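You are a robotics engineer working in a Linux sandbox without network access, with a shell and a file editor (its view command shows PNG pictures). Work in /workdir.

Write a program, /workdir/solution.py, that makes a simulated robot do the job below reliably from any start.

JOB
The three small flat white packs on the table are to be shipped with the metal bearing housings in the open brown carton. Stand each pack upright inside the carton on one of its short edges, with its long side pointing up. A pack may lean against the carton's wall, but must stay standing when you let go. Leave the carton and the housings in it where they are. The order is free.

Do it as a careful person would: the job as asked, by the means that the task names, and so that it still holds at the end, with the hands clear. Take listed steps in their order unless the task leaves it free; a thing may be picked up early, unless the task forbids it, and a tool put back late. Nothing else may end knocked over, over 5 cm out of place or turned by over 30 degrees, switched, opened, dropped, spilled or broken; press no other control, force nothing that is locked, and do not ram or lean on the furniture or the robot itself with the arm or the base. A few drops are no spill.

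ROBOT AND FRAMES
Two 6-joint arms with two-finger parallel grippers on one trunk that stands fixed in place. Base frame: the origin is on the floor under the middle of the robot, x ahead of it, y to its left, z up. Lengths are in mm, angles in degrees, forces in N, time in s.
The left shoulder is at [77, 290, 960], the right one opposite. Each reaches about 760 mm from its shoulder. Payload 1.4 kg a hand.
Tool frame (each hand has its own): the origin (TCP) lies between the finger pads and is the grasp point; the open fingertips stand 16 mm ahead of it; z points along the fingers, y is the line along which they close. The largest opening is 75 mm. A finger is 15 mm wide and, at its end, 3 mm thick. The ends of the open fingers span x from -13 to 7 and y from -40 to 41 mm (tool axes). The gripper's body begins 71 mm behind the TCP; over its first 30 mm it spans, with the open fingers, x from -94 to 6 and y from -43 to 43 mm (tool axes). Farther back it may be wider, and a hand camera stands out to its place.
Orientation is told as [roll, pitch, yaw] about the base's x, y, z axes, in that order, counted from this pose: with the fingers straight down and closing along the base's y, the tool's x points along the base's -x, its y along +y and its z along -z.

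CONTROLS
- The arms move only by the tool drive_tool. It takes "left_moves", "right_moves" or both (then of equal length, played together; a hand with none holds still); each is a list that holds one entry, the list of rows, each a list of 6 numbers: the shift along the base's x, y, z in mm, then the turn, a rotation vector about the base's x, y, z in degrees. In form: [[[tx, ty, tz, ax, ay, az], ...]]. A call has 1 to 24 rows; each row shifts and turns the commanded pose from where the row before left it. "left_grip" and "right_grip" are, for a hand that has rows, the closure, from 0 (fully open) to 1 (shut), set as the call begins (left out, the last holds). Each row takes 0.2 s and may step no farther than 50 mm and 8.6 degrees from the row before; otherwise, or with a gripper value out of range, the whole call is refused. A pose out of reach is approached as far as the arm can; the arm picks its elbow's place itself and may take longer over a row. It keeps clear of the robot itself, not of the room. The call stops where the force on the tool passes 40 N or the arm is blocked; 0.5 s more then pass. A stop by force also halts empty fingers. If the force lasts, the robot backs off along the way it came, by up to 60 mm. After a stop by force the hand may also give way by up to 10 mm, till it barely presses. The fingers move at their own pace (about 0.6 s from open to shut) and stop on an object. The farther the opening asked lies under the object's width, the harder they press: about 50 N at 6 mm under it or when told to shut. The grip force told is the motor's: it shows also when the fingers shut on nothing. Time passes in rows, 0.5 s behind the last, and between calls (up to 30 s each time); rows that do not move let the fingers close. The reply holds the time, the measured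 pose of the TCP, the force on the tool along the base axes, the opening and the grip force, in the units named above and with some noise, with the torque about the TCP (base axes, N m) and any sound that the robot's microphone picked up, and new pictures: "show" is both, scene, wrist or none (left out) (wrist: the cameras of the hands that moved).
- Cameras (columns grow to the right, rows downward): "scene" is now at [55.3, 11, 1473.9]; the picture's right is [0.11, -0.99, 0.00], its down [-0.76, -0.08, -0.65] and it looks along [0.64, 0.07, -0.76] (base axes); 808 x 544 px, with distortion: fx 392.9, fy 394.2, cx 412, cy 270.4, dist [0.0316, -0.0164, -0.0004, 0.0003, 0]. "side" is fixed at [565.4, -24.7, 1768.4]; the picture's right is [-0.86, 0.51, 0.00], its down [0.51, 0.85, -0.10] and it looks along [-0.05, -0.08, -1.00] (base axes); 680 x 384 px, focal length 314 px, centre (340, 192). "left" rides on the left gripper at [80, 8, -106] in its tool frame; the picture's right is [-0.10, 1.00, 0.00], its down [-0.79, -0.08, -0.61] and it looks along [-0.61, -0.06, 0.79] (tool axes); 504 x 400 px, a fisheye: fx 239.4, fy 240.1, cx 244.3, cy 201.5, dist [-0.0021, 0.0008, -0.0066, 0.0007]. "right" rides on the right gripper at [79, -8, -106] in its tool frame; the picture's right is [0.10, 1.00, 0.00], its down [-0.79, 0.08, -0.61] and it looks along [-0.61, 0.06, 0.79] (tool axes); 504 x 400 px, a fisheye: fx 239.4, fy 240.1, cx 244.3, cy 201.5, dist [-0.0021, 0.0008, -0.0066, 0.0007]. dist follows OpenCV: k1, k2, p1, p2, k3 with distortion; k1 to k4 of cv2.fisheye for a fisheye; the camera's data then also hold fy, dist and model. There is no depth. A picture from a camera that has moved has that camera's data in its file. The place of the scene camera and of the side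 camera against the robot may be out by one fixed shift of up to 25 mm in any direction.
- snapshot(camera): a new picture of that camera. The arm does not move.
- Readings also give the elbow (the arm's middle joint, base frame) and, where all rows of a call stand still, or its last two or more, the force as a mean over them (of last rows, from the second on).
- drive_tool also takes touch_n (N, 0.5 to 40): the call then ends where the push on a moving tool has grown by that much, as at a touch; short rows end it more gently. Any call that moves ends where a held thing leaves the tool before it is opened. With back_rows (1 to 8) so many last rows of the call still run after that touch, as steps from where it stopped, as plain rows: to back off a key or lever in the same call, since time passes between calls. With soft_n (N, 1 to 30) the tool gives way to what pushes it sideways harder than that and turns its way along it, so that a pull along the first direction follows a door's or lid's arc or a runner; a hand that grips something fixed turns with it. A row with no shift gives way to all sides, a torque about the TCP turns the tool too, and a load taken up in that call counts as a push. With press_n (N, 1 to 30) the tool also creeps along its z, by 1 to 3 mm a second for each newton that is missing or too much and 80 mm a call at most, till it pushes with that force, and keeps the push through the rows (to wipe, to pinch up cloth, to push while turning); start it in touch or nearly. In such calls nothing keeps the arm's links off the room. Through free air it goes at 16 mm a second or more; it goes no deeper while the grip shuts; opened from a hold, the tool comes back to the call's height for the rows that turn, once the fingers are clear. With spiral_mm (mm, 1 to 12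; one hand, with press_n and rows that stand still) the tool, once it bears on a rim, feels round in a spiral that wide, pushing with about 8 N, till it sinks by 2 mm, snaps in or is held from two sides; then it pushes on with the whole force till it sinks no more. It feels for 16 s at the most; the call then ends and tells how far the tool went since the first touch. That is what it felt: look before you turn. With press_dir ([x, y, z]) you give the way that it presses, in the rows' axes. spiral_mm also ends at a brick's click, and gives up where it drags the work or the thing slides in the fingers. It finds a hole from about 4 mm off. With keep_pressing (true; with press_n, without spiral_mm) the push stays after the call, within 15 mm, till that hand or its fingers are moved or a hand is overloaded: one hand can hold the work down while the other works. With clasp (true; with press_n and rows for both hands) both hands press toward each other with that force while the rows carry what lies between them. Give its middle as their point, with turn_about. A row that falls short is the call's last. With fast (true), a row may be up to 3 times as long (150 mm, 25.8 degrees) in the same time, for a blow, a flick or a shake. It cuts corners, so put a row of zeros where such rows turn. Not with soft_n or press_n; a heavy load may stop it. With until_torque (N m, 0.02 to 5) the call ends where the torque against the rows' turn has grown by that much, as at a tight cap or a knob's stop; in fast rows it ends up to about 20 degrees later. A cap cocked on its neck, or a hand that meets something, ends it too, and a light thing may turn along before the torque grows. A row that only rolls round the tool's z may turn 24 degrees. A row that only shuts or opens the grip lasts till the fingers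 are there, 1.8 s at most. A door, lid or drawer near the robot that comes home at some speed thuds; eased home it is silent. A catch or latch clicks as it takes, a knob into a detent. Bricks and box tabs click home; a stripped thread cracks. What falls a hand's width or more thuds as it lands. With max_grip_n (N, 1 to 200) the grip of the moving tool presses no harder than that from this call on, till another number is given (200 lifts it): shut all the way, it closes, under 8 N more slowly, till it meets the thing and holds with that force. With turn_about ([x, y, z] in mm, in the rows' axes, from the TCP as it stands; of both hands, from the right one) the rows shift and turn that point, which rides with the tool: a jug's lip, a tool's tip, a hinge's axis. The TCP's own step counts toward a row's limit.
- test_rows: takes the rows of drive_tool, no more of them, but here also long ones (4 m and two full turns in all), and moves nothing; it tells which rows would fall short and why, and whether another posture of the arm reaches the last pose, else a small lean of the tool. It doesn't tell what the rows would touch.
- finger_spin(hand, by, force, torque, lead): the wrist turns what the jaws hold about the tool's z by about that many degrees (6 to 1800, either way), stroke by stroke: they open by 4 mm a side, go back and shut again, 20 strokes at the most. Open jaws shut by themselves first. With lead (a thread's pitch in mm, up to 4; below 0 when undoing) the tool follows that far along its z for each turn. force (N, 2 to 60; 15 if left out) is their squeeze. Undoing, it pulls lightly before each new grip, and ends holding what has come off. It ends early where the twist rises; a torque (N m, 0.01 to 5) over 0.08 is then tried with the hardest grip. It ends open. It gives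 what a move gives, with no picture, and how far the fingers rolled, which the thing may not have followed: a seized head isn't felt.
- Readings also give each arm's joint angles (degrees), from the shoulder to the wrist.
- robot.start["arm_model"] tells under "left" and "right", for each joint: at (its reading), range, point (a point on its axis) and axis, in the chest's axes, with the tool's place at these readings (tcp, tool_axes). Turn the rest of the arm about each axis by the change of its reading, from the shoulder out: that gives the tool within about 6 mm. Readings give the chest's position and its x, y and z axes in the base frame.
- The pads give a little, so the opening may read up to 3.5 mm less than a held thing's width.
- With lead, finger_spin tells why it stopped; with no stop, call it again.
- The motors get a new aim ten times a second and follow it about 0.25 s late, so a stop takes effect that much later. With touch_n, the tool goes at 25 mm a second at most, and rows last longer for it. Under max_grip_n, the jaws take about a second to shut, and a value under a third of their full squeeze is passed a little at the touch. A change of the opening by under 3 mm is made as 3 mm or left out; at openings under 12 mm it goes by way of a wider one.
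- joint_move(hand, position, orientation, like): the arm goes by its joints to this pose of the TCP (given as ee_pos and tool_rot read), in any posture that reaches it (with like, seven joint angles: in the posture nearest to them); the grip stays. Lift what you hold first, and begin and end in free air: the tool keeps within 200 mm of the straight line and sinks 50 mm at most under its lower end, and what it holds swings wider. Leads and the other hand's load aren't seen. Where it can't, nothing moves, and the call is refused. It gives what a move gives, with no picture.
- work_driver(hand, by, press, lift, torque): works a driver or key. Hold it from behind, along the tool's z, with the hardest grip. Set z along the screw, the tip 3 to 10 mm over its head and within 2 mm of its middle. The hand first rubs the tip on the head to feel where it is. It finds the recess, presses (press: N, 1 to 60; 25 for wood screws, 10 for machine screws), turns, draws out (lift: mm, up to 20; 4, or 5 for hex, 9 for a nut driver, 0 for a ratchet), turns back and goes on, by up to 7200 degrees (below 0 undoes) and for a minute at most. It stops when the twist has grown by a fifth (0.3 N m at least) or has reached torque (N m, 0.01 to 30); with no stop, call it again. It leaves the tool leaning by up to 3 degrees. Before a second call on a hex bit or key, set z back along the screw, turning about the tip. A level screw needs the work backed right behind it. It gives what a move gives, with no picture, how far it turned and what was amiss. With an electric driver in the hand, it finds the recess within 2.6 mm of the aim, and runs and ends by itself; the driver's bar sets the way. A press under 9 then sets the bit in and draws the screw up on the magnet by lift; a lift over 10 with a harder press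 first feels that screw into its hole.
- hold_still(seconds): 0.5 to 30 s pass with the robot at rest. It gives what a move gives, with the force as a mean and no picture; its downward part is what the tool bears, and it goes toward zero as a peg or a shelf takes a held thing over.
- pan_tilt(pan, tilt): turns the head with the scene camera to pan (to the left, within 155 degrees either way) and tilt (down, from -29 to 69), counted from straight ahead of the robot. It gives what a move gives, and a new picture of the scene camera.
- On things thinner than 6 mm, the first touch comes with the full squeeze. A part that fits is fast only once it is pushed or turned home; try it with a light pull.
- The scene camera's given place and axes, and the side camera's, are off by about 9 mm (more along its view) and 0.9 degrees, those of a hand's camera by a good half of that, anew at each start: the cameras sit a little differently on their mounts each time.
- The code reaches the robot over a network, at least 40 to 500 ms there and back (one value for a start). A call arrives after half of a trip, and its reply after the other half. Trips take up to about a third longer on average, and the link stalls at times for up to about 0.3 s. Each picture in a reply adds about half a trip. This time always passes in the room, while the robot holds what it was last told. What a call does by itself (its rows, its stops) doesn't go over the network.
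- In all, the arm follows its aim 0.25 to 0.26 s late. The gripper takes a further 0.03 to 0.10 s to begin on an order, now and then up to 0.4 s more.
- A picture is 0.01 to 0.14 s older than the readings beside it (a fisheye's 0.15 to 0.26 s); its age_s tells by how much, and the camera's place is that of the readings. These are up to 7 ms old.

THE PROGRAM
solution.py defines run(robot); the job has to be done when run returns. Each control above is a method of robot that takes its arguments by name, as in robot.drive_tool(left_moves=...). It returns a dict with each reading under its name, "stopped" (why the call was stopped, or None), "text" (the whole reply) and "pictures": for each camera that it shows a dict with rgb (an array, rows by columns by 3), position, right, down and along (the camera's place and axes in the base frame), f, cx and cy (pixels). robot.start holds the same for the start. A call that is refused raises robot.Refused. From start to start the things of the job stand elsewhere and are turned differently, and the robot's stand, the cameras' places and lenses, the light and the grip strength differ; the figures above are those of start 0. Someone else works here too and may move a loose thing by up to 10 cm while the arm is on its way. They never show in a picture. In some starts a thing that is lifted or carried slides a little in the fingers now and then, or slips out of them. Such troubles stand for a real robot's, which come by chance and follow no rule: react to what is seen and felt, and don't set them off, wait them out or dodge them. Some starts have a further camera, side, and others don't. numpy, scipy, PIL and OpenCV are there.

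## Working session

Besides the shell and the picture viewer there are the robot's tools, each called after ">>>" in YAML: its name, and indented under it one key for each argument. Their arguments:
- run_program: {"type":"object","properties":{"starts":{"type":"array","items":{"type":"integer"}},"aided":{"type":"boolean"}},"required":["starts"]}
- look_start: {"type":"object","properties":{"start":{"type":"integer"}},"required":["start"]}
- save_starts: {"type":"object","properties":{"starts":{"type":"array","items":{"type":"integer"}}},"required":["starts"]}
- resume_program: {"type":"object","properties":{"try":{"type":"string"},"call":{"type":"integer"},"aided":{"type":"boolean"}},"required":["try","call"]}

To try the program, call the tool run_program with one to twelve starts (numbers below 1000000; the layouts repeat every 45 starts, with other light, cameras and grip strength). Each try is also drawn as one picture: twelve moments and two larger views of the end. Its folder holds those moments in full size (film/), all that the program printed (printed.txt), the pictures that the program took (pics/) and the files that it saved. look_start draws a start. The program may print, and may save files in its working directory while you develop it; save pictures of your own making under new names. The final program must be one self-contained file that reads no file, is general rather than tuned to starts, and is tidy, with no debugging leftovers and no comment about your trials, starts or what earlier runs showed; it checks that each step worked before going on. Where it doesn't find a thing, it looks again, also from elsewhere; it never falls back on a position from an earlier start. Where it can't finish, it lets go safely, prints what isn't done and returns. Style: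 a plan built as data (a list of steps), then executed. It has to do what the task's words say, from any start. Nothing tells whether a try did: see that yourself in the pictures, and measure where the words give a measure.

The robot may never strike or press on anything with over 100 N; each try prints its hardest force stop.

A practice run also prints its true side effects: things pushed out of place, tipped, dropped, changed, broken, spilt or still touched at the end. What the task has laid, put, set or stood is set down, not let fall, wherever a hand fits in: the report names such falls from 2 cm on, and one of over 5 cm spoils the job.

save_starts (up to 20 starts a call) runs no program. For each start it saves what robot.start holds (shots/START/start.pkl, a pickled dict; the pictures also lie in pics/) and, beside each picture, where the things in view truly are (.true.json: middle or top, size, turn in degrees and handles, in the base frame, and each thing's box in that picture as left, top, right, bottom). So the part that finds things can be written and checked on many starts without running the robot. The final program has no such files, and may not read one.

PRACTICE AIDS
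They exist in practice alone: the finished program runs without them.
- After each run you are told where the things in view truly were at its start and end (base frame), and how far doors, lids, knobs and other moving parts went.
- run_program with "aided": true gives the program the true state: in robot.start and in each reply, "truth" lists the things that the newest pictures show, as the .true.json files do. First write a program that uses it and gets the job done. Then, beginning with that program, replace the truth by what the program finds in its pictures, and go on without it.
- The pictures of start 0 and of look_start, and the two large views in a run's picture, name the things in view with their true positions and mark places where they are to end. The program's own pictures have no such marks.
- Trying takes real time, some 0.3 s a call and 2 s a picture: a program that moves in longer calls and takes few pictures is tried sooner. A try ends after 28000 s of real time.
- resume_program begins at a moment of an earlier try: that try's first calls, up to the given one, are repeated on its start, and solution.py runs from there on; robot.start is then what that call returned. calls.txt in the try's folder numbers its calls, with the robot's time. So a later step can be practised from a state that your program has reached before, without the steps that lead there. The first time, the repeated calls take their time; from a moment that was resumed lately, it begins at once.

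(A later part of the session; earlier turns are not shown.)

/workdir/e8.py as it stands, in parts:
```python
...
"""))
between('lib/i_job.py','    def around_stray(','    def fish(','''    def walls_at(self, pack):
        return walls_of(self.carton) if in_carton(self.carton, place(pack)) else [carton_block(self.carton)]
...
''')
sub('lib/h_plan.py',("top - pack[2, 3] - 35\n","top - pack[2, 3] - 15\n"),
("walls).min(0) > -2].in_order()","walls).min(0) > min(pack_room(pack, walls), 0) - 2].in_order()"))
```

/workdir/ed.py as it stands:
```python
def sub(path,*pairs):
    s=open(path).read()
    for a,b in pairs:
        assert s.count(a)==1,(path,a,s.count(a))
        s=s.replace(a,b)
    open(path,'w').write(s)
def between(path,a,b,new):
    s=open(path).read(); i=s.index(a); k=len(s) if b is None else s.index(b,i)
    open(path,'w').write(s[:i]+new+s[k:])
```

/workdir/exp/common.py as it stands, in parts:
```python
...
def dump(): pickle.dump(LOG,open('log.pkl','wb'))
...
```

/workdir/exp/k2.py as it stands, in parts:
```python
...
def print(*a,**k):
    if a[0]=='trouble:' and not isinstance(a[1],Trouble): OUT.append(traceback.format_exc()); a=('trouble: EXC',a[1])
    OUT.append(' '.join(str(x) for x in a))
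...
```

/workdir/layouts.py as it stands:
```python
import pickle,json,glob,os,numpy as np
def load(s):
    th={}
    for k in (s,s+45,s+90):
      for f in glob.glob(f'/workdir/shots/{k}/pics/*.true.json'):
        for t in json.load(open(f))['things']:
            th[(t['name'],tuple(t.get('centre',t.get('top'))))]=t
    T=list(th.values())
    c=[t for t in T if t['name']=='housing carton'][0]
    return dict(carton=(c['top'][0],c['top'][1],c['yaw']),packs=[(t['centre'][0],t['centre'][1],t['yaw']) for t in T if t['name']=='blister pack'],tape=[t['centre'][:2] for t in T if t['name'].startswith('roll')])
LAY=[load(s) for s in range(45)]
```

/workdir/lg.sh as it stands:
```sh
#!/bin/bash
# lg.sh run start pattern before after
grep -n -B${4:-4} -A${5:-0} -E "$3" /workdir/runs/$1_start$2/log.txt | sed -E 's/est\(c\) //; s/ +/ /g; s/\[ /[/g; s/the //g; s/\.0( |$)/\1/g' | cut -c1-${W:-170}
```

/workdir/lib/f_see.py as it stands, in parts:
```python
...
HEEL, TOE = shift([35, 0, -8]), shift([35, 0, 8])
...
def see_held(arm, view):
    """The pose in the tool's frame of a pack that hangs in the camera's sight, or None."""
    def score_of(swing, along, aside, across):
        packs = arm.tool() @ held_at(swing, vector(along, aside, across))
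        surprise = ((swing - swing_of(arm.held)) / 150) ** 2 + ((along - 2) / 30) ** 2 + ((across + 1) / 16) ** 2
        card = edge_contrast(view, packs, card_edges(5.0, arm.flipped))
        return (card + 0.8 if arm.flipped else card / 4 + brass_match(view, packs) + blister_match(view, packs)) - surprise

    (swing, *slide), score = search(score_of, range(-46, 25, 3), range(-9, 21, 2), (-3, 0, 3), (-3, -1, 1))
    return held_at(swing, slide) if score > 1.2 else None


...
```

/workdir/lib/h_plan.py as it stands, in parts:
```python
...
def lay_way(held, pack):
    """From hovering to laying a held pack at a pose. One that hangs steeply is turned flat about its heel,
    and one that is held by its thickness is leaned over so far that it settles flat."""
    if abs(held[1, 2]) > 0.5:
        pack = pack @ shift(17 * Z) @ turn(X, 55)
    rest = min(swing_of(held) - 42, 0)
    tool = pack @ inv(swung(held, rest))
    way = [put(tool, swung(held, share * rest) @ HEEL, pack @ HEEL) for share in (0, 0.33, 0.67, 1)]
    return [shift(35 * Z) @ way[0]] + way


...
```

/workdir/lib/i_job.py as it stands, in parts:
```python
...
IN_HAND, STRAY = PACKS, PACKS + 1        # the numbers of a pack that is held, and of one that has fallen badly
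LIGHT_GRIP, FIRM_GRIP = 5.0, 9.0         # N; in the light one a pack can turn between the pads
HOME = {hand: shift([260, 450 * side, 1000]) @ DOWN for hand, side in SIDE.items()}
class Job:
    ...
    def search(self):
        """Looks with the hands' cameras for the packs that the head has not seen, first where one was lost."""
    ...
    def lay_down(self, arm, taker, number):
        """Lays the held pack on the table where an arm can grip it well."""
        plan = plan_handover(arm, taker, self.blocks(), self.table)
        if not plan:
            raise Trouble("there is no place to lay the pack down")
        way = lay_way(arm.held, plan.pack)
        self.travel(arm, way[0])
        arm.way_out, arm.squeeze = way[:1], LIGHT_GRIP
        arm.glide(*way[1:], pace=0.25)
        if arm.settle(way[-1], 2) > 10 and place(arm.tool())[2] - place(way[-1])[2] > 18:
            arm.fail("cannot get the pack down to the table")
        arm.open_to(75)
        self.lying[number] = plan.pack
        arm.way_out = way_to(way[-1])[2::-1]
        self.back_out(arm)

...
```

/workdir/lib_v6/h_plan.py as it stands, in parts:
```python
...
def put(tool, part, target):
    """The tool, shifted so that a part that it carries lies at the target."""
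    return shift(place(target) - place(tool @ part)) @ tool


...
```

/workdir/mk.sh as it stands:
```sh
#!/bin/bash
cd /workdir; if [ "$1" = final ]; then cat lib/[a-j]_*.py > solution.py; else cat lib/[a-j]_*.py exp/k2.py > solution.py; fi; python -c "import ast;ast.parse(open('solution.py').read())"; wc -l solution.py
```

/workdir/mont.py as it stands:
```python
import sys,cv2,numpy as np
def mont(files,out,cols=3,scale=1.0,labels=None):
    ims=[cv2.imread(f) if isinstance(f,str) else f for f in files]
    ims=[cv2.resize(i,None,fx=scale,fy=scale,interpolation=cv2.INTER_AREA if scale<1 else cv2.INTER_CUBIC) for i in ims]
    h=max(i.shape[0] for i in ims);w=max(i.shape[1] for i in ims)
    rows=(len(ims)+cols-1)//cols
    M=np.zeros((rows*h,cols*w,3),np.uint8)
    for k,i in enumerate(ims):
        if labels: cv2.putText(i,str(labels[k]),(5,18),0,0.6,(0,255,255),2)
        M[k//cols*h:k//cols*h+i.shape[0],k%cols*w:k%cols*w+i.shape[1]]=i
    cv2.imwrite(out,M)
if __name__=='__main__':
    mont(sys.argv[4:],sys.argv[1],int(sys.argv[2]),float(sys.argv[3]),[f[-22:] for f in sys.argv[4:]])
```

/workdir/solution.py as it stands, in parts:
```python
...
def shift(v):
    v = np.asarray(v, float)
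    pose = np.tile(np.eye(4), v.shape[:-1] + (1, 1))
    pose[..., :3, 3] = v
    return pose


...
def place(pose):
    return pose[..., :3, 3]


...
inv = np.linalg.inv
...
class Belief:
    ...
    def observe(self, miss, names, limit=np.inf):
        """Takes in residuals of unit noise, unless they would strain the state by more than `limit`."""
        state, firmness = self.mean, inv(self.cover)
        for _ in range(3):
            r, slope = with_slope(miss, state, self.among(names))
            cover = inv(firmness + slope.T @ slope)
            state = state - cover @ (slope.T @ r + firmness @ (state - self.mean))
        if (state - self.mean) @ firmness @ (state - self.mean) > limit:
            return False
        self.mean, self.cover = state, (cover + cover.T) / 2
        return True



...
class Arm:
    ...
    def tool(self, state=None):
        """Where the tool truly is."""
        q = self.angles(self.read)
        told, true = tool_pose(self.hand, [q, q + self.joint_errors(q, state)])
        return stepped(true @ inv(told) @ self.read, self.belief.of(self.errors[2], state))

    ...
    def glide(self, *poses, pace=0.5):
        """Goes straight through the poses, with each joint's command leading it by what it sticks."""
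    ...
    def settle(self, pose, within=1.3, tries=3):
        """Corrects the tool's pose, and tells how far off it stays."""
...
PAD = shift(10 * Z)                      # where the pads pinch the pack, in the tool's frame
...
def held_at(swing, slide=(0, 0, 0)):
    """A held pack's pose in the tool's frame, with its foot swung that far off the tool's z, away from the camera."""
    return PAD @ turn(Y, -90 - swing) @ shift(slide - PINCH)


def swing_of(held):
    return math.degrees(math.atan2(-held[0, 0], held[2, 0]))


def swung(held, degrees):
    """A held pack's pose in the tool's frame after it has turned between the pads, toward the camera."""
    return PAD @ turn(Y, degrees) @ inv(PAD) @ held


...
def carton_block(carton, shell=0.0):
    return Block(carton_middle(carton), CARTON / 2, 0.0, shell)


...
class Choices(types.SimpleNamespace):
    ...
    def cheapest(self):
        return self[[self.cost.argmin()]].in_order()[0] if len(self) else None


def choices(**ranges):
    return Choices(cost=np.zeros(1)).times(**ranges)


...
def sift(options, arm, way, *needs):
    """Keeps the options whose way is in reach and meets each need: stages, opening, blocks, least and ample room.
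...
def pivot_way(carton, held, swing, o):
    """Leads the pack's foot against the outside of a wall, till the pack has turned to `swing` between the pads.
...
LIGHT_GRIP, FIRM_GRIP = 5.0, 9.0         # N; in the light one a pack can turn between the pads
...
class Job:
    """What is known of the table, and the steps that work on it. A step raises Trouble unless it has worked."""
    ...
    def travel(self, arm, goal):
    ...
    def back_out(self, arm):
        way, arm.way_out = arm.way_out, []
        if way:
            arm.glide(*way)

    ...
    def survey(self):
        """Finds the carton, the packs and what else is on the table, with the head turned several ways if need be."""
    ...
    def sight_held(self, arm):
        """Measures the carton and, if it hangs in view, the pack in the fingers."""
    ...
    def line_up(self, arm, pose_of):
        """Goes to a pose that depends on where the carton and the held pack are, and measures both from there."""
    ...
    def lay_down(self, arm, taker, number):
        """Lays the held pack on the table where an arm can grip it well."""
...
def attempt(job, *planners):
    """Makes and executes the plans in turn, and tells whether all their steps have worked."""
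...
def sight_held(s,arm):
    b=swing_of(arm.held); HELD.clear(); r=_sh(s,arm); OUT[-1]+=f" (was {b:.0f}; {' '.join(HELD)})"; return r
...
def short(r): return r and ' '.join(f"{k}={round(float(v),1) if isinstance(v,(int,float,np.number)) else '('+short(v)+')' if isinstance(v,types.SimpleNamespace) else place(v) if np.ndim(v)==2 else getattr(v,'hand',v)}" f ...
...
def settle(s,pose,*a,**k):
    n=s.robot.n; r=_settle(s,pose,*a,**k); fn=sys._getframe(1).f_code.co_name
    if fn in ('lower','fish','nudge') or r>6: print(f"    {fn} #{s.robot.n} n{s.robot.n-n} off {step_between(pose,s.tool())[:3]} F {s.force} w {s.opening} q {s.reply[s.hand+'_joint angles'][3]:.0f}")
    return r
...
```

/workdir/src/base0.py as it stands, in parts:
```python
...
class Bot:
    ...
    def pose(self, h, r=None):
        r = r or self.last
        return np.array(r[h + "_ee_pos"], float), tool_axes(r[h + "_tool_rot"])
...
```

```bash
cd /workdir && cat > t88.py <<'EOF'
import re,glob,numpy as np
rows=[]
for f in sorted(glob.glob('runs/0[234]*/log.txt')):
    L=open(f).read().split('\n')
    for i,l in enumerate(L):
        m=re.search(r'plan_pivot cost=(\S+) wall=(\S+) along=(\S+) tip=(\S+) tilt=(\S+) extra=(\S+)',l)
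        if not m: continue
        c,w,al,tip,tilt,ex=map(float,m.groups())
        pre=post=None; fail=''; offs=[]; hand=[x for x in L[:i] if 'turn the pack upright' in x][-1].split()[-2]
        seq=[]
        for k in L[i+1:i+30]:
            mm=re.search(r'carton ([01]\.\d+) (\(\d+,\))? ?\[\s*(\S+)\s+(\S+)\s+(\S+?)\s*\] swing (\S+) pinch \[\s*(\S+)\s+(\S+)\s+(\S+?)\s*\]',k)
            if k.startswith('trouble'): fail=k[9:40]
            if 'pivot #' in k: offs.append(k.split('off')[1].split('F')[0].strip())
            if mm:
                v=[float(x) for x in mm.groups()[2:]]
                if float(mm.group(1))>0: seq.append((v,'was' in k))
            if (k.startswith('#') and 'survey' not in k) or 'plan_pivot' in k: break
        if len(seq)<2: continue
        pres=[s for s in seq if s[0][3]>seq[0][0][3]-3 and s[1]]
        if not pres: continue
        a=pres[-1][0]; rest=[s for s in seq[len(pres):]]
        if not rest: continue
        b=rest[0][0]
        rows.append((f[5:-8],hand,a[3],a[3]+tilt,al,tip,ex,a[4],a[6],np.hypot(a[0]-b[0],a[1]-b[1]),b[2]-a[2],b[3],fail,' '.join(offs)))
import pickle; pickle.dump(rows,open('v/piv.pkl','wb'))
print(len(rows))
for lo,hi in ((0,30),(30,45),(45,55),(55,60),(60,65),(65,70),(70,80)):
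    for runs in ((20,36),(37,42),(43,50)):
        s=[r for r in rows if lo<=r[3]<hi and runs[0]<=int(r[0][:3])<=runs[1]]
        print(lo,hi,runs,len(s),'moved>6:',sum(r[9]>6 for r in s),end=' | ')
    print()
for r in rows:
    if (r[9]>6 or r[12]) and int(r[0][:3])>=26: print(r[0],r[1],'sw %.0f rise %.0f al %.0f tip %.0f ex %.0f pinch %.0f %.1f moved %.0f %.0f post %.0f'%r[2:12],r[12][:22],re.sub(' +',' ',r[13]))
EOF
python t88.py
```

```text
270
0 30 (20, 36) 19 moved>6: 1 | 0 30 (37, 42) 3 moved>6: 0 | 0 30 (43, 50) 1 moved>6: 0 | 
30 45 (20, 36) 46 moved>6: 0 | 30 45 (37, 42) 2 moved>6: 0 | 30 45 (43, 50) 2 moved>6: 0 | 
45 55 (20, 36) 92 moved>6: 0 | 45 55 (37, 42) 34 moved>6: 0 | 45 55 (43, 50) 23 moved>6: 1 | 
55 60 (20, 36) 5 moved>6: 0 | 55 60 (37, 42) 2 moved>6: 0 | 55 60 (43, 50) 3 moved>6: 0 | 
60 65 (20, 36) 6 moved>6: 0 | 60 65 (37, 42) 6 moved>6: 0 | 60 65 (43, 50) 11 moved>6: 2 | 
65 70 (20, 36) 5 moved>6: 1 | 65 70 (37, 42) 1 moved>6: 0 | 65 70 (43, 50) 1 moved>6: 1 | 
70 80 (20, 36) 2 moved>6: 1 | 70 80 (37, 42) 2 moved>6: 0 | 70 80 (43, 50) 2 moved>6: 2 | 
026_start76 right sw -7 rise 33 al 0 tip 0 ex 12 pinch -24 3.0 moved 2 -0 post -7 the right hand cannot  [-5. -2.9 -3.2]
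031_start106 right sw -5 rise 11 al 0 tip 0 ex 0 pinch -23 3.0 moved 0 0 post -8 the right hand cannot  [-3.3 -2.3 -4.9]
031_start112 left sw -6 rise 2 al 0 tip 0 ex 0 pinch -31 3.0 moved 5 -0 post -6 the left hand cannot t 
031_start123 left sw -5 rise 3 al 0 tip 0 ex 0 pinch -25 3.0 moved 9 -0 post -5 the left hand cannot t 
031_start90 left sw 58 rise 66 al 24 tip 0 ex 0 pinch -21 4.3 moved 27 -0 post -25 there is no place left [-16.1 9. -3.5] [-10.3 4.5 0.2]
032_start142 left sw 46 rise 54 al 0 tip 0 ex 12 pinch -24 2.4 moved 0 0 post -7 CRASH 
035_start82 left sw 46 rise 46 al 0 tip 0 ex 0 pinch -18 3.3 moved 3 0 post -11 the pack does not hang [-8. 2.2 0.5]
035_start82 right sw 54 rise 54 al 0 tip 0 ex 0 pinch -20 3.5 moved 4 -1 post -27 the pack does not hang 
036_start46 left sw 61 rise 77 al 0 tip 0 ex 0 pinch -15 4.4 moved 25 1 post -21 the pack does not hang [-8.6 8.4 -1.9] [-5.8 8.4 -2.8]
036_start50 left sw 46 rise 38 al 24 tip 0 ex 0 pinch -20 6.5 moved 2 1 post -11 the pack does not hang 
036_start50 left sw 46 rise 38 al 24 tip 0 ex 0 pinch -20 6.9 moved 1 0 post -12 the pack does not hang 
037_start148 left sw 62 rise 70 al 72 tip 0 ex 12 pinch -19 5.0 moved 1 -0 post -25 the pack does not hang 
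037_start151 right sw 54 rise 62 al 0 tip 0 ex 0 pinch -17 3.9 moved 2 -0 post -15 the pack does not hang 
037_start151 right sw 54 rise 62 al 0 tip 0 ex 12 pinch -17 6.4 moved 2 0 post -47 the pack does not hang [-11.2 -3.9 -2.1]
037_start151 right sw 46 rise 46 al -24 tip 0 ex 0 pinch -18 2.9 moved 2 0 post -11 the pack does not hang 
037_start151 right sw 45 rise 45 al -24 tip 0 ex 0 pinch -15 4.4 moved 0 0 post -5 the pack does not hang [-9.6 -1.3 -3.1]
037_start151 right sw 46 rise 46 al -24 tip 0 ex 0 pinch -16 3.6 moved 1 0 post -5 the pack does not hang [-6.9 0.1 0.1]
037_start151 right sw 46 rise 46 al -24 tip 0 ex 0 pinch -20 1.9 moved 2 0 post -14 the pack does not hang 
043_start148 left sw 62 rise 70 al 72 tip 0 ex 0 pinch -19 5.1 moved 33 -12 post -38 the pack does not hang [-12.3 6.7 -3.6]
043_start148 left sw 45 rise 61 al 72 tip -12 ex 0 pinch -16 5.4 moved 37 -15 post -54 there is no place left [-9.5 3. -5.5]
043_start166 right sw 46 rise 54 al 0 tip 0 ex 12 pinch -18 2.0 moved 8 -0 post -13 the pack does not hang [-10.4 -4.2 -0.4] [-5.6 -2.9 -3. ]
043_start187 right sw 54 rise 70 al 24 tip -12 ex 0 pinch -19 2.6 moved 21 -1 post -20  [ -8.7 -11.3 -5.3]
043_start191 right sw 46 rise 46 al -24 tip 0 ex 0 pinch -19 5.3 moved 1 0 post -15 the pack does not hang 
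043_start193 right sw 54 rise 70 al 0 tip 12 ex 0 pinch -20 2.2 moved 48 1 post -44 the pack does not hang [-15.5 -2.4 -3.8]
043_start193 left sw -39 rise 17 al -24 tip 0 ex 0 pinch -23 3.6 moved 1 -0 post -61 the pack does not hang 
043_start193 left sw 46 rise 62 al 72 tip -12 ex 0 pinch -17 4.3 moved 19 -7 post -61 there is no place left [-12.7 2.9 -10.1]
```

```bash
cd /workdir && cat > exp/piv.py <<'EOF'

def tstate(job,arm):
    tr=arm.reply.get('truth') or []
    c=[t for t in tr if t['name']=='open carton']; ps=[t for t in tr if t['name']=='blister pack']
    p=min(ps,key=lambda t:np.linalg.norm(np.array(t['centre'])-place(arm.tool()))) if ps else None
    return f"carton {c and (c[0]['centre'][:2],c[0]['yaw'])} pack tilt {p and p['tilt']} ff {arm.reply[arm.hand+'_finger_force']} w {arm.opening} F {arm.force}"
def _run(robot):
    job=Job(robot); attempt(job,plan_looking)
    arm=job.arms['right']; n=min(job.lying,key=lambda k:job.lying[k][1,3])
    for grip,rise,along in PIVOTS:
        try:
            job.grip(arm,n)
            aim=-44
            o=choices(wall=range(4),along=(along,-along),tip=np.arange(-24,25,12),tilt=(rise-swing_of(arm.held),),extra=(0,))
            o.cost=abs(o.tip)/10.
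            o=sift(o,arm,pivot_way(job.carton,arm.held,aim,o),(np.s_[::2],50,[carton_block(job.carton)],7,0))
            plan=o.cheapest(); print('done PIV',grip,rise,short(plan))
            job.line_up(arm,lambda:pivot_way(job.carton,arm.held,aim,plan)[-1])
            way=pivot_way(job.carton,arm.held,aim,plan); job.travel(arm,way[0]); arm.way_out,arm.squeeze=way[-2:],grip
            print('done   ',tstate(job,arm))
            for poses in (way[1:3],way[3:5],way[5:7]):
                arm.glide(*poses,pace=0.4); arm.settle(poses[-1],3); print('done   ',tstate(job,arm))
            arm.held,arm.squeeze=swung(arm.held,swing_of(arm.held)-aim),FIRM_GRIP
            job.back_out(arm)
            try: job.sight_held(arm)
            except Trouble as t:
                print('trouble:',t); job.survey(); arm.held=held_at(46)
            print('done   ',swing_of(arm.held).__round__(),place(inv(arm.held)@PAD))
            job.lay_down(arm,arm,n)
        except Trouble as t:
            print('trouble:',t); break
EOF
./mk.sh; cat exp/piv.py >> solution.py; echo "PIVOTS=[(2,72,0),(3,72,0),(3,72,72),(4,72,0),(5,72,0)]" >> solution.py
```

```text
2326 solution.py
```

>>> run_program:
  starts: [193]
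  aided: true

```text
start 193: the program ran to its end; ended at 48 s after 32 calls; force stops 0; side effects: none; picture: runs/044_start193/film.png
truly, at the start (base frame, mm): blister pack middle [413.0, -135.0, 758.0], turned -59.0 degrees; housing carton top [625.0, 22.0, 753.0], turned -89.0 degrees; blister pack middle [687.0, 193.0, 758.0], turned 20.0 degrees; blister pack middle [535.0, 326.0, 758.0], turned 98.0 degrees; roll of hazard tape middle [460.0, 425.0, 774.0], turned -90.0 degrees; bearing in the bearing housing middle [599.0, 90.0, 776.0], slid to 0.0 (shut 0.0, open 7.0); bearing housing middle [599.0, 90.0, 763.0], turned -91.0 degrees; bearing in the bearing housing middle [651.0, 86.0, 776.0], slid to 0.0 (shut 0.0, open 7.0); bearing in the bearing housing middle [598.0, 19.0, 776.0], slid to 0.0 (shut 0.0, open 7.0); bearing housing middle [651.0, 86.0, 763.0], turned -89.0 degrees; bearing housing middle [598.0, 19.0, 763.0], turned -89.0 degrees; open carton middle [625.0, 22.0, 806.0], turned -89.0 degrees; bearing in the bearing housing middle [652.0, 26.0, 776.0], slid to 0.0 (shut 0.0, open 7.0); bearing housing middle [652.0, 26.0, 763.0], turned -88.0 degrees; bearing in the bearing housing middle [598.0, -42.0, 776.0], slid to 0.0 (shut 0.0, open 7.0); bearing housing middle [598.0, -42.0, 763.0], turned -88.0 degrees
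truly, at the end (base frame, mm): blister pack middle [492.0, -128.0, 758.0], turned -59.0 degrees; housing carton top [625.0, 22.0, 753.0], turned -89.0 degrees; blister pack middle [687.0, 193.0, 758.0], turned 20.0 degrees; blister pack middle [535.0, 326.0, 758.0], turned 98.0 degrees; bearing in the bearing housing middle [598.0, -42.0, 776.0], slid to 0.0 (shut 0.0, open 7.0); bearing housing middle [598.0, -42.0, 763.0], turned -88.0 degrees; bearing in the bearing housing middle [598.0, 19.0, 776.0], slid to 0.0 (shut 0.0, open 7.0); bearing housing middle [598.0, 19.0, 763.0], turned -89.0 degrees; open carton middle [625.0, 22.0, 806.0], turned -89.0 degrees; bearing in the bearing housing middle [657.0, -41.0, 776.0], slid to 0.0 (shut 0.0, open 7.0); bearing housing middle [657.0, -41.0, 763.0], turned -90.0 degrees; bearing in the bearing housing middle [599.0, 90.0, 776.0], slid to 0.0 (shut 0.0, open 7.0); bearing housing middle [599.0, 90.0, 763.0], turned -91.0 degrees; bearing in the bearing housing middle [652.0, 26.0, 776.0], slid to 0.0 (shut 0.0, open 7.0); bearing housing middle [652.0, 26.0, 763.0], turned -88.0 degrees; bearing in the bearing housing middle [651.0, 86.0, 776.0], slid to 0.0 (shut 0.0, open 7.0)
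truly, parts that move: bearing in the bearing housing slides from 0 (shut) to 7 (open) mm: 0 at the start, 0 to 0 on the way, 0 at the end
trouble: the right hand does not see the pack where it was
done []
```

```bash
cd /workdir && tail -8 runs/044_start193/log.txt | cut -c1-200; cat dev.py | head -60; for s in 166 151 97 141 186 187 191 203; do echo == $s; W=150 ./lg.sh 043 $s "does not see the pack where" 2 0; done
```

```text
  [5] carton 0.91 (25,) [633.2   8.6 -90.8]
#22 t33.7 survey the table
  [6] carton 0.94  [633.2   8.9 -90.7]
  [7] pack 1  [ 411.  -138.7  119.4] est(c) [ 150.7 -221.1    8. ] true-est [2.6 6.4 0. ] tilt 0
  [8] pack 1  [ 436.1 -135.1  119.1] est(c) [ 146.6 -195.6    8. ] true-est [ 2.7 40.   0. ] tilt 0
  [9] pack 0  [ 436.1 -135.1  119.1] est(c) [ 146.6 -195.6    8. ] true-est [ 1. 60.  0.] tilt 0
trouble: the right hand does not see the pack where it was
done []
import glob,pickle,sys
for f in sorted(glob.glob('/workdir/lib/[a-j]_*.py')): exec(open(f).read())
from mont import mont
np.set_printoptions(precision=1,suppress=True,linewidth=200)
def read_pose(r,h):
    P=shift(r[h+'_ee_pos']); P[:3,:3]=Rotation.from_euler('xyz',r[h+'_tool_rot'],degrees=True).as_matrix(); return P@DOWN
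def canvas(view,g=0.7,k=2):
    im=(255*(view.rgb[...,::-1]/255.)**g).astype(np.uint8)
    im[view.clear==0]//=2
    return cv2.resize(im,None,fx=k,fy=k,interpolation=cv2.INTER_CUBIC)
def dots(im,uv,col=(0,255,0),k=2,r=1):
    for u in uv.reshape(-1,2):
        if abs(u).max()<5000: cv2.circle(im,tuple(int(round(((x+.5)*k-.5)*8)) for x in u),r*8,col,-1,cv2.LINE_AA,3)
== 166
19- [9] pack 1 [570.7 -222.4 172.5] [-155.3 -117.9 8. ] true-est [0.8 -2.4 0. ] tilt 0
20- [10] pack 0 [552.3 -207. 173.3] [-162.6 -95.1 8. ] true-est [-27.1 21.6 0. ] tilt 0
21:trouble: right hand does not see pack where it was
--
79- [31] pack 1 [763.1 179.6 89.3] [225. 124.2 8. ] true-est [-3.9 8.9 0. ] tilt 0
80- [32] pack 0 [461.5 187.4 89.3] [-26.6 290.7 8. ] true-est [117.1 -70.5 0. ] tilt 0
81:trouble: left hand does not see pack where it was
== 151
55-#115 t201 grip pack with right hand right 1
56- [24] pack 0 [452.5 -330.1 178. ] [-230.7 -192.2 8. ] true-est [131. 204.9 30. ] tilt 90
57:trouble: right hand does not see pack where it was
== 97
16- [7] pack 1 [534.8 240.5 36.2] [-167.8 159.5 8. ] true-est [3.5 2.2 0. ] tilt 0
17- [8] pack 0 [534.8 240.5 36.2] [-167.8 159.5 8. ] true-est [-66.4 -27.5 0. ] tilt 0
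18:trouble: left hand does not see pack where it was
== 141
59- tips False [-0.9 -0.6 -6.5 -0.4 0.1 0.2]
60- [26] pack 0 [513.6 207. 2.4] [-200. -125. 8.] true-est [-10.4 -54.8 0. ] tilt 0
61:trouble: left hand does not see pack where it was
== 186
103- tips True [-0.1 -4.1 -2.3 0. -0.6 0.8]
104- [38] pack 0 [514.7 206.9 2.1] [-200.3 -131.8 8. ] true-est [57.8 -52.4 0. ] tilt 0
105:trouble: left hand does not see pack where it was
== 187
16- [7] pack 1 [600.1 -216.4 176. ] [67. -232.8 8. ] true-est [5.6 2.9 0. ] tilt 0
17- [8] pack 0 [617.7 -205.6 190. ] [79. -215.9 8. ] true-est [35.2 21.1 0. ] tilt 0
18:trouble: right hand does not see pack where it was
== 191
158- [74] pack 1 [756.5 199.5 89.9] [252.6 139. 8. ] true-est [3.4 3. 0. ] tilt 0
159- [75] pack 0 [541.9 141.6 89.9] [31.1 157.9 8. ] true-est [-128. -137.6 30. ] tilt 90
160:trouble: left hand does not see pack where it was
--
218-#391 t767.3 grip pack with left hand left 0
219- [112] pack 0 F [542.2 134.1 91.1] [30.2 150.2 8. ] true-est [9.8 18.2 0. ] tilt 0
220:trouble: left hand does not see pack where it was
== 203
193- plan_drag cost=8.3 move=[-20. 34.6 0. ] arm=right press=(cost=8.8 aside=15 tilt=52 roll=90 spot=0.0)
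194- [91] pack 0 [438.9 -638.6 142.2] [-237.9 -98.9 8. ] true-est [19.8 155.6 0. ] tilt 0
195:trouble: right hand does not see pack where it was
```

```bash
cd /workdir && python - <<'EOF'
from ed import *
sub('exp/piv.py',("            job.grip(arm,n)\n","""            for _ in range(3):
                try: job.grip(arm,n); break
                except Trouble:
                    attempt(job,plan_looking); n=min(job.lying,key=lambda k:job.lying[k][1,3])
"""))
EOF
./mk.sh; cat exp/piv.py >> solution.py; echo "PIVOTS=[(2,72,0),(3,72,0),(3,72,72),(4,72,0),(5,72,0)]" >> solution.py
```

```text
2326 solution.py
```

>>> run_program:
  starts: [193]
  aided: true

```text
start 193: the program ran to its end; ended at 87 s after 58 calls; force stops 0; side effects: blister is still touched; picture: runs/045_start193/film.png
truly, at the start (base frame, mm): blister pack middle [413.0, -135.0, 758.0], turned -59.0 degrees; housing carton top [625.0, 22.0, 753.0], turned -89.0 degrees; blister pack middle [687.0, 193.0, 758.0], turned 20.0 degrees; blister pack middle [535.0, 326.0, 758.0], turned 98.0 degrees; roll of hazard tape middle [460.0, 425.0, 774.0], turned -90.0 degrees; bearing in the bearing housing middle [599.0, 90.0, 776.0], slid to 0.0 (shut 0.0, open 7.0); bearing housing middle [599.0, 90.0, 763.0], turned -91.0 degrees; bearing in the bearing housing middle [651.0, 86.0, 776.0], slid to 0.0 (shut 0.0, open 7.0); bearing in the bearing housing middle [598.0, 19.0, 776.0], slid to 0.0 (shut 0.0, open 7.0); bearing housing middle [651.0, 86.0, 763.0], turned -89.0 degrees; bearing housing middle [598.0, 19.0, 763.0], turned -89.0 degrees; open carton middle [625.0, 22.0, 806.0], turned -89.0 degrees; bearing in the bearing housing middle [652.0, 26.0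, 776.0], slid to 0.0 (shut 0.0, open 7.0); bearing housing middle [652.0, 26.0, 763.0], turned -88.0 degrees; bearing in the bearing housing middle [598.0, -42.0, 776.0], slid to 0.0 (shut 0.0, open 7.0); bearing housing middle [598.0, -42.0, 763.0], turned -88.0 degrees
truly, at the end (base frame, mm): blister pack middle [462.0, -77.0, 784.0], turned -2.0 degrees; housing carton top [630.0, 23.0, 753.0], turned -89.0 degrees; blister pack middle [687.0, 193.0, 758.0], turned 20.0 degrees; blister pack middle [535.0, 326.0, 758.0], turned 98.0 degrees; bearing in the bearing housing middle [602.0, -41.0, 776.0], slid to 0.0 (shut 0.0, open 7.0); bearing housing middle [602.0, -41.0, 763.0], turned -88.0 degrees; bearing in the bearing housing middle [603.0, 19.0, 776.0], slid to 0.0 (shut 0.0, open 7.0); bearing housing middle [603.0, 19.0, 763.0], turned -89.0 degrees; open carton middle [630.0, 23.0, 806.0], turned -89.0 degrees; bearing in the bearing housing middle [661.0, -41.0, 776.0], slid to 0.0 (shut 0.0, open 7.0); bearing housing middle [661.0, -41.0, 763.0], turned -90.0 degrees; bearing in the bearing housing middle [604.0, 91.0, 776.0], slid to 0.0 (shut 0.0, open 7.0); bearing housing middle [604.0, 91.0, 763.0], turned -91.0 degrees; bearing in the bearing housing middle [657.0, 27.0, 776.0], slid to 0.0 (shut 0.0, open 7.0); bearing housing middle [657.0, 27.0, 763.0], turned -89.0 degrees; bearing in the bearing housing middle [656.0, 86.0, 776.0], slid to 0.0 (shut 0.0, open 7.0)
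truly, parts that move: bearing in the bearing housing slides from 0 (shut) to 7 (open) mm: 0 at the start, 0 to 0 on the way, 0 at the end
done PIV 2 72 cost=1.2 wall=1.0 along=0.0 tip=12.0 tilt=18.1 extra=0.0
done    carton ([625.0, 22.0], -89.0) pack tilt 22 ff 7.7 w 49.9 F [-10.3  -7.3  -2.5]
done    carton ([625.0, 22.0], -89.0) pack tilt 23 ff 4.8 w 49.9 F [4.3 4.7 0.2]
done    carton ([627.0, 22.0], -89.0) pack tilt 27 ff 4.0 w 49.9 F [-8.2 -3.3  0. ]
done    carton ([630.0, 23.0], -89.0) pack tilt 85 ff 3.9 w 49.9 F [-1.1 -1.2 -2.8]
done    -44 [-24.8   0.    5.2]
trouble: the right hand cannot get the pack down to the table
done []
```

```bash
cd /workdir && rm -rf lib_v9 && cp -r lib lib_v9 && python - <<'EOF'
from ed import *
sub('lib/f_see.py',("range(-46, 25, 3), range(-9, 21, 2)","range(-64, 25, 3), range(-9, 21, 2)"))
sub('lib/h_plan.py',('''    """From hovering to laying a held pack at a pose. One that hangs steeply is turned flat about its heel,
    and one that is held by its thickness is leaned over so far that it settles flat."""''',
'''    """From hovering to laying a held pack at a pose. One that hangs steeply is drawn over the table till it is flat,
    and one that is held by its thickness is leaned over so far that it settles flat."""'''),
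('''    way = [put(tool, swung(held, share * rest) @ HEEL, pack @ HEEL) for share in (0, 0.33, 0.67, 1)]
''','''    way = [put(tool, swung(held, share * rest) @ HEEL, pack @ shift([-0.6 * (1 - share) * rest, 0, sunk * rest]) @ HEEL)
           for share, sunk in ((0, 0), (0.25, 0.12), (0.5, 0.08), (0.75, 0.04), (1, 0))]
'''))
sub('lib/i_job.py',("arm.way_out, arm.squeeze = way[:1], LIGHT_GRIP","arm.way_out, arm.squeeze = way[:1], SLACK_GRIP"),
("LIGHT_GRIP, FIRM_GRIP = 5.0, 9.0         # N; in the light one a pack can turn between the pads","SLACK_GRIP, LIGHT_GRIP, FIRM_GRIP = 2.0, 5.0, 9.0   # N; in the slack one a pack turns easily between the pads"))
sub('exp/piv.py',("            job.lay_down(arm,arm,n)\n","            job.lay_down(arm,arm,n); print('done  laid',tstate(job,arm))\n"))
EOF
./mk.sh; cat exp/piv.py >> solution.py; echo "PIVOTS=[(1,72,0),(2,72,72),(3,72,0),(2,62,72),(5,54,0)]" >> solution.py
```

```text
2327 solution.py
```

>>> run_program:
  starts: [193]
  aided: true

```text
start 193: the program ran to its end; ended at 245 s after 173 calls; force stops 0; side effects: blister is still touched; picture: runs/046_start193/film.png
truly, at the start (base frame, mm): blister pack middle [413.0, -135.0, 758.0], turned -59.0 degrees; housing carton top [625.0, 22.0, 753.0], turned -89.0 degrees; blister pack middle [687.0, 193.0, 758.0], turned 20.0 degrees; blister pack middle [535.0, 326.0, 758.0], turned 98.0 degrees; roll of hazard tape middle [460.0, 425.0, 774.0], turned -90.0 degrees; bearing in the bearing housing middle [599.0, 90.0, 776.0], slid to 0.0 (shut 0.0, open 7.0); bearing housing middle [599.0, 90.0, 763.0], turned -91.0 degrees; bearing in the bearing housing middle [651.0, 86.0, 776.0], slid to 0.0 (shut 0.0, open 7.0); bearing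 in the bearing housing middle [598.0, 19.0, 776.0], slid to 0.0 (shut 0.0, open 7.0); bearing housing middle [651.0, 86.0, 763.0], turned -89.0 degrees; bearing housing middle [598.0, 19.0, 763.0], turned -89.0 degrees; open carton middle [625.0, 22.0, 806.0], turned -89.0 degrees; bearing in the bearing housing middle [652.0, 26.0, 776.0], slid to 0.0 (shut 0.0, open 7.0); bearing housing middle [652.0, 26.0, 763.0], turned -88.0 degrees; bearing in the bearing housing middle [598.0, -42.0, 776.0], slid to 0.0 (shut 0.0, open 7.0); bearing housing middle [598.0, -42.0, 763.0], turned -88.0 degrees
truly, at the end (base frame, mm): blister pack middle [455.0, -82.0, 785.0], turned 1.0 degrees; housing carton top [655.0, 20.0, 753.0], turned -83.0 degrees; blister pack middle [687.0, 193.0, 758.0], turned 20.0 degrees; blister pack middle [535.0, 326.0, 758.0], turned 98.0 degrees; bearing in the bearing housing middle [634.0, -46.0, 776.0], slid to 0.0 (shut 0.0, open 7.0); bearing housing middle [634.0, -46.0, 763.0], turned -82.0 degrees; bearing in the bearing housing middle [628.0, 14.0, 776.0], slid to 0.0 (shut 0.0, open 7.0); bearing housing middle [628.0, 14.0, 763.0], turned -83.0 degrees; open carton middle [655.0, 20.0, 806.0], turned -83.0 degrees; bearing in the bearing housing middle [621.0, 85.0, 776.0], slid to 0.0 (shut 0.0, open 7.0); bearing housing middle [621.0, 85.0, 763.0], turned -85.0 degrees; bearing in the bearing housing middle [692.0, -39.0, 776.0], slid to 0.0 (shut 0.0, open 7.0); bearing housing middle [692.0, -39.0, 763.0], turned -84.0 degrees; bearing in the bearing housing middle [681.0, 27.0, 776.0], slid to 0.0 (shut 0.0, open 7.0); bearing housing middle [681.0, 27.0, 763.0], turned -82.0 degrees; bearing in the bearing housing middle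 [674.0, 87.0, 776.0], slid to 0.0 (shut 0.0, open 7.0)
truly, parts that move: bearing in the bearing housing slides from 0 (shut) to 7 (open) mm: 0 at the start, 0 to 0 on the way, 0 at the end
done PIV 1 72 cost=1.2 wall=1.0 along=0.0 tip=12.0 tilt=17.8 extra=0.0
done    carton ([625.0, 22.0], -89.0) pack tilt 22 ff 7.9 w 49.9 F [-7.2 -5.2  0.5]
done    carton ([625.0, 22.0], -89.0) pack tilt 23 ff 4.1 w 49.9 F [8.1 7.9 0.3]
done    carton ([625.0, 22.0], -89.0) pack tilt 37 ff 3.9 w 49.9 F [-6.8 -3.2  0.5]
done    carton ([625.0, 22.0], -89.0) pack tilt 90 ff 4.3 w 49.9 F [-2.7 -1.6 -3.3]
done    -44 [-25.8   0.    5.2]
done  laid carton ([625.0, 22.0], -89.0) pack tilt 0 ff 0.0 w 74.9 F [-0.2  1.1 -2.7]
done PIV 2 72 cost=0.0 wall=1.0 along=-72.0 tip=0.0 tilt=25.9 extra=0.0
done    carton ([625.0, 22.0], -89.0) pack tilt 19 ff 6.1 w 49.9 F [-4.8 -2.4 -0.3]
done    carton ([626.0, 22.0], -89.0) pack tilt 19 ff 5.9 w 49.9 F [-9.8 -6.2 -0.5]
done    carton ([629.0, 21.0], -87.0) pack tilt 16 ff 4.8 w 49.9 F [-3.3  0.3 -2.3]
done    carton ([641.0, 19.0], -83.0) pack tilt 72 ff 5.1 w 49.9 F [-0.9 -2.1  0.4]
done    -26 [-25.    0.    5.4]
done  laid carton ([641.0, 19.0], -83.0) pack tilt 0 ff 0.1 w 74.9 F [ 1.1 -0.3 -2.5]
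done PIV 3 72 cost=0.0 wall=1.0 along=0.0 tip=0.0 tilt=25.8 extra=0.0
done    carton ([641.0, 19.0], -83.0) pack tilt 19 ff 5.5 w 49.9 F [-6.9 -5.7 -1.6]
done    carton ([641.0, 19.0], -83.0) pack tilt 19 ff 5.3 w 49.9 F [ 4.6  3.9 -1.3]
done    carton ([643.0, 19.0], -83.0) pack tilt 26 ff 5.8 w 49.9 F [-4.1 -1.2 -2.4]
done    carton ([655.0, 20.0], -83.0) pack tilt 76 ff 5.8 w 49.9 F [ 2.8  1.1 -0.5]
done    -30 [-25.6   0.    6.4]
done  laid carton ([655.0, 20.0], -83.0) pack tilt 0 ff 0.0 w 74.9 F [ 1.5 -0.2 -4.4]
done PIV 2 62 cost=0.2 wall=1.0 along=-72.0 tip=0.0 tilt=16.0 extra=0.0
done    carton ([655.0, 20.0], -83.0) pack tilt 28 ff 5.9 w 49.9 F [-7.4 -4.2 -1.9]
done    carton ([655.0, 20.0], -83.0) pack tilt 29 ff 5.0 w 49.9 F [-6.6 -3.  -2.2]
done    carton ([655.0, 20.0], -83.0) pack tilt 47 ff 4.2 w 49.9 F [ 0.4  0.5 -1.2]
done    carton ([655.0, 20.0], -83.0) pack tilt 84 ff 4.2 w 49.9 F [-6.7 -2.6 -1. ]
done    -38 [-28.   -0.6   6. ]
done  laid carton ([655.0, 20.0], -83.0) pack tilt 0 ff 0.0 w 74.9 F [ 1.3  0.7 -1.8]
done PIV 5 54 None
trouble: CRASH
done []
```

```bash
cd /workdir && python - <<'EOF'
from ed import *
sub('exp/piv.py',("        try:\n            for _ in range(3):","        global LIGHT_GRIP,FIRM_GRIP\n        LIGHT_GRIP=FIRM_GRIP=grip\n        try:\n            for _ in range(3):"))
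EOF
./mk.sh; cat exp/piv.py >> solution.py; echo "PIVOTS=[(1,72,0),(1,72,72),(2,72,72),(3,72,72),(2,72,0),(4,66,72)]" >> solution.py
```

```text
2327 solution.py
```

>>> run_program:
  starts: [193]
  aided: true

```text
start 193: the program ran to its end; ended at 320 s after 224 calls; force stops 0; side effects: housing carton was pushed out of place; blister is still touched; picture: runs/047_start193/film.png
truly, at the start (base frame, mm): blister pack middle [413.0, -135.0, 758.0], turned -59.0 degrees; housing carton top [625.0, 22.0, 753.0], turned -89.0 degrees; blister pack middle [687.0, 193.0, 758.0], turned 20.0 degrees; blister pack middle [535.0, 326.0, 758.0], turned 98.0 degrees; roll of hazard tape middle [460.0, 425.0, 774.0], turned -90.0 degrees; bearing in the bearing housing middle [599.0, 90.0, 776.0], slid to 0.0 (shut 0.0, open 7.0); bearing housing middle [599.0, 90.0, 763.0], turned -91.0 degrees; bearing in the bearing housing middle [651.0, 86.0, 776.0], slid to 0.0 (shut 0.0, open 7.0); bearing in the bearing housing middle [598.0, 19.0, 776.0], slid to 0.0 (shut 0.0, open 7.0); bearing housing middle [651.0, 86.0, 763.0], turned -89.0 degrees; bearing housing middle [598.0, 19.0, 763.0], turned -89.0 degrees; open carton middle [625.0, 22.0, 806.0], turned -89.0 degrees; bearing in the bearing housing middle [652.0, 26.0, 776.0], slid to 0.0 (shut 0.0, open 7.0); bearing housing middle [652.0, 26.0, 763.0], turned -88.0 degrees; bearing in the bearing housing middle [598.0, -42.0, 776.0], slid to 0.0 (shut 0.0, open 7.0); bearing housing middle [598.0, -42.0, 763.0], turned -88.0 degrees
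truly, at the end (base frame, mm): blister pack middle [451.0, -54.0, 784.0], turned 1.0 degrees; housing carton top [692.0, 19.0, 753.0], turned -65.0 degrees; blister pack middle [687.0, 193.0, 758.0], turned 20.0 degrees; blister pack middle [535.0, 326.0, 758.0], turned 98.0 degrees; bearing in the bearing housing middle [639.0, 70.0, 776.0], slid to 0.0 (shut 0.0, open 7.0); bearing housing middle [639.0, 70.0, 763.0], turned -66.0 degrees; bearing in the bearing housing middle [668.0, 5.0, 776.0], slid to 0.0 (shut 0.0, open 7.0); bearing housing middle [668.0, 5.0, 763.0], turned -65.0 degrees; bearing in the bearing housing middle [693.0, -50.0, 776.0], slid to 0.0 (shut 0.0, open 7.0); bearing housing middle [693.0, -50.0, 763.0], turned -64.0 degrees; open carton middle [692.0, 19.0, 806.0], turned -65.0 degrees; bearing in the bearing housing middle [689.0, 88.0, 776.0], slid to 0.0 (shut 0.0, open 7.0); bearing housing middle [689.0, 88.0, 763.0], turned -64.0 degrees; bearing in the bearing housing middle [715.0, 34.0, 776.0], slid to 0.0 (shut 0.0, open 7.0); bearing housing middle [715.0, 34.0, 763.0], turned -64.0 degrees; roll of hazard tape middle [460.0, 425.0, 774.0], turned -90.0 degrees
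truly, parts that move: bearing in the bearing housing slides from 0 (shut) to 7 (open) mm: 0 at the start, 0 to 0 on the way, 0 at the end; servo press left start button slides from 0 (shut) to 5 (open) mm: -0 at the start, -0 to -0 on the way, -0 at the end
2.0], -89.0) pack tilt 56 ff 4.4 w 49.9 F [ 4.1  3.4 -2. ]
done    carton ([625.0, 22.0], -89.0) pack tilt 89 ff 4.2 w 49.9 F [ 3.2  1.9 -0.6]
done    -47 [-27.6   0.    5. ]
done  laid carton ([625.0, 22.0], -89.0) pack tilt 0 ff 0.1 w 74.9 F [ 0.2  0.3 -2.3]
done PIV 1 72 cost=0.0 wall=1.0 along=-72.0 tip=0.0 tilt=26.0 extra=0.0
done    carton ([625.0, 22.0], -89.0) pack tilt 18 ff 5.0 w 49.9 F [1.4 0.7 1.8]
done    carton ([625.0, 22.0], -89.0) pack tilt 19 ff 4.7 w 49.9 F [-1.1 -1.  -1.5]
done    carton ([625.0, 22.0], -89.0) pack tilt 40 ff 4.2 w 49.9 F [-2.3  0.1 -2.2]
done    carton ([625.0, 22.0], -89.0) pack tilt 89 ff 4.3 w 49.9 F [-4.5 -3.7 -0.7]
done    -44 [-26.4   0.    4.6]
done  laid carton ([625.0, 22.0], -89.0) pack tilt 0 ff 0.1 w 74.9 F [ 1.8  1.  -2.1]
done PIV 2 72 cost=0.0 wall=1.0 along=-72.0 tip=0.0 tilt=26.2 extra=0.0
done    carton ([625.0, 22.0], -89.0) pack tilt 19 ff 5.8 w 49.9 F [-1.8 -2.   0.9]
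done    carton ([625.0, 22.0], -89.0) pack tilt 20 ff 5.7 w 49.9 F [ 0.6  1.3 -1.5]
done    carton ([627.0, 21.0], -88.0) pack tilt 28 ff 4.8 w 49.9 F [-8.1 -3.8 -1.1]
done    carton ([657.0, 17.0], -77.0) pack tilt 30 ff 5.4 w 49.9 F [-2.3 -1.  -2.3]
trouble: the pack does not hang in the fingers as it should
done    46 [-23.   0.   3.]
done  laid carton ([657.0, 17.0], -77.0) pack tilt 0 ff 0.1 w 74.9 F [ 0.9  0.3 -2.9]
done PIV 3 72 cost=0.0 wall=1.0 along=-72.0 tip=0.0 tilt=26.2 extra=0.0
done    carton ([657.0, 17.0], -77.0) pack tilt 19 ff 5.5 w 49.9 F [1.3 0.3 1.9]
done    carton ([657.0, 17.0], -77.0) pack tilt 19 ff 5.3 w 49.9 F [1.1 2.1 0.1]
done    carton ([658.0, 17.0], -77.0) pack tilt 29 ff 4.6 w 49.9 F [1.  2.4 1.2]
done    carton ([692.0, 19.0], -65.0) pack tilt 24 ff 4.8 w 49.9 F [ 1.6 -0.7 -2.2]
trouble: the pack does not hang in the fingers as it should
done    46 [-23.   0.   3.]
done  laid carton ([692.0, 19.0], -65.0) pack tilt 0 ff 0.0 w 74.9 F [ 0.3 -0.7 -2.5]
done PIV 2 72 cost=3.3 wall=1.0 along=0.0 tip=12.0 tilt=26.2 extra=0.0
done    carton ([692.0, 19.0], -65.0) pack tilt 22 ff 5.7 w 49.9 F [-7.1 -3.6 -0.7]
done    carton ([692.0, 19.0], -65.0) pack tilt 24 ff 5.7 w 49.9 F [-2.9 -1.2 -1.3]
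done    carton ([692.0, 19.0], -65.0) pack tilt 55 ff 4.3 w 49.9 F [0.7 0.3 1.1]
done    carton ([692.0, 19.0], -65.0) pack tilt 89 ff 3.5 w 49.9 F [-8.4 -3.2 -0.5]
done    -43 [-26.   0.   5.]
done  laid carton ([692.0, 19.0], -65.0) pack tilt 0 ff 0.1 w 74.9 F [ 2.4  2.  -1.7]
done PIV 4 66 None
trouble: CRASH
done []
```

```bash
cd /workdir && cat t15.py | head -50
```

```text
from dev import *
from layouts import LAY
import time
def job(k):
    l=LAY[k]; st=pickle.load(open(f'shots/{k}/start.pkl','rb')); j=Job(types.SimpleNamespace(start=st))
    j.belief.start('carton',l['carton'],[1,1,1]); j.lying={i:on_table(*p,8) for i,p in enumerate(l['packs'])}; j.rolls=[(t_,50) for t_ in l['tape']]
    v=View(st['pictures']['scene']); j.hide_carton(v)
    j.table=Table(v,j.footprints())
    if k==23: j.table=Table(View(pickle.load(open('runs/025_start113/park.pkl','rb'))[0][0]),j.footprints())
    j.press=press_blocks(j.table.front@shift(PRESS_BACK*X)); return j
def go(j,arm,a,b,held):
    arm.held=held; arm.opening=75 if held is None else 50; arm.read=a
    try: w=plan_travel(arm,b,j.blocks()+[TABLE_BLOCK],j.table); return '.'*(len(w)-1)
    except Trouble: return '!!!'
    finally: arm.held=None
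if __name__=='__main__':
  for k in map(int,sys.argv[1:]):
    j=job(k); t=time.time()
    try: P=plan_packing(j)
    except Trouble as e: print(k,e); continue
    s=f'{k} {time.time()-t:.0f}s '; t=time.time()
    for st in P:
      try:
        n=st.action.__name__; a=st.arguments
        if n=='drag':
            d=plan_drag(a[0],j.pressers(a[0]),j.lying[a[1]],j.blocks(a[1]),j.table); s+=f' D{d.arm.hand[0]}{np.linalg.norm(d.move):.0f}'+'s'*int(d.press.spot>0); j.lying[a[1]]=shift(d.move)@j.lying[a[1]]
        if n=='grip':
            g=plan_grip(a[0],j.lying[a[1]],j.blocks(a[1])); w=grip_way(j.lying[a[1]],g); s+=' '+go(j,a[0],HOME[a[0].hand],w[0],None)+f'G{a[0].hand[0]}{g.tilt}'; b=90-g.tilt; del j.lying[a[1]]; at=shift(30*Z)@w[-1]
        if n=='lay_down':
            a[0].held=held_at(b); h=plan_handover(a[0],a[1],j.blocks(),j.table); a[0].held=None; s+=f' H{place(h.pack)[:2]}'; j.lying[a[2]]=h.pack
        if n=='pivot':
            pv=plan_pivot(a[0],j.carton,held_at(b),a[1]-4,j.beside_carton(),j.table); w=pivot_way(j.carton,held_at(b),a[1]-4,pv); s+=' '+go(j,a[0],at,w[0],held_at(b))+f'P{round(pv.cost)}'; at=w[-1]; b=a[1]-2
        if n=='lower': s+=' '+go(j,a[0],at,slot_way(a[0],j.carton,a[1],held_at(b))[0],held_at(b))+f'L{a[1].cost:.0f}'+(f'r{a[1].rest}' if a[1].rest>3 else '')+(f'd{a[1].drop}' if a[1].drop else '')+(f't{a[1].tip}' if abs(a[1].tip)>12 else '')+' |'
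      except AttributeError as e: s+=f' NO-{n}'; break
    print(s,f'{time.time()-t:.0f}s',flush=True)
```

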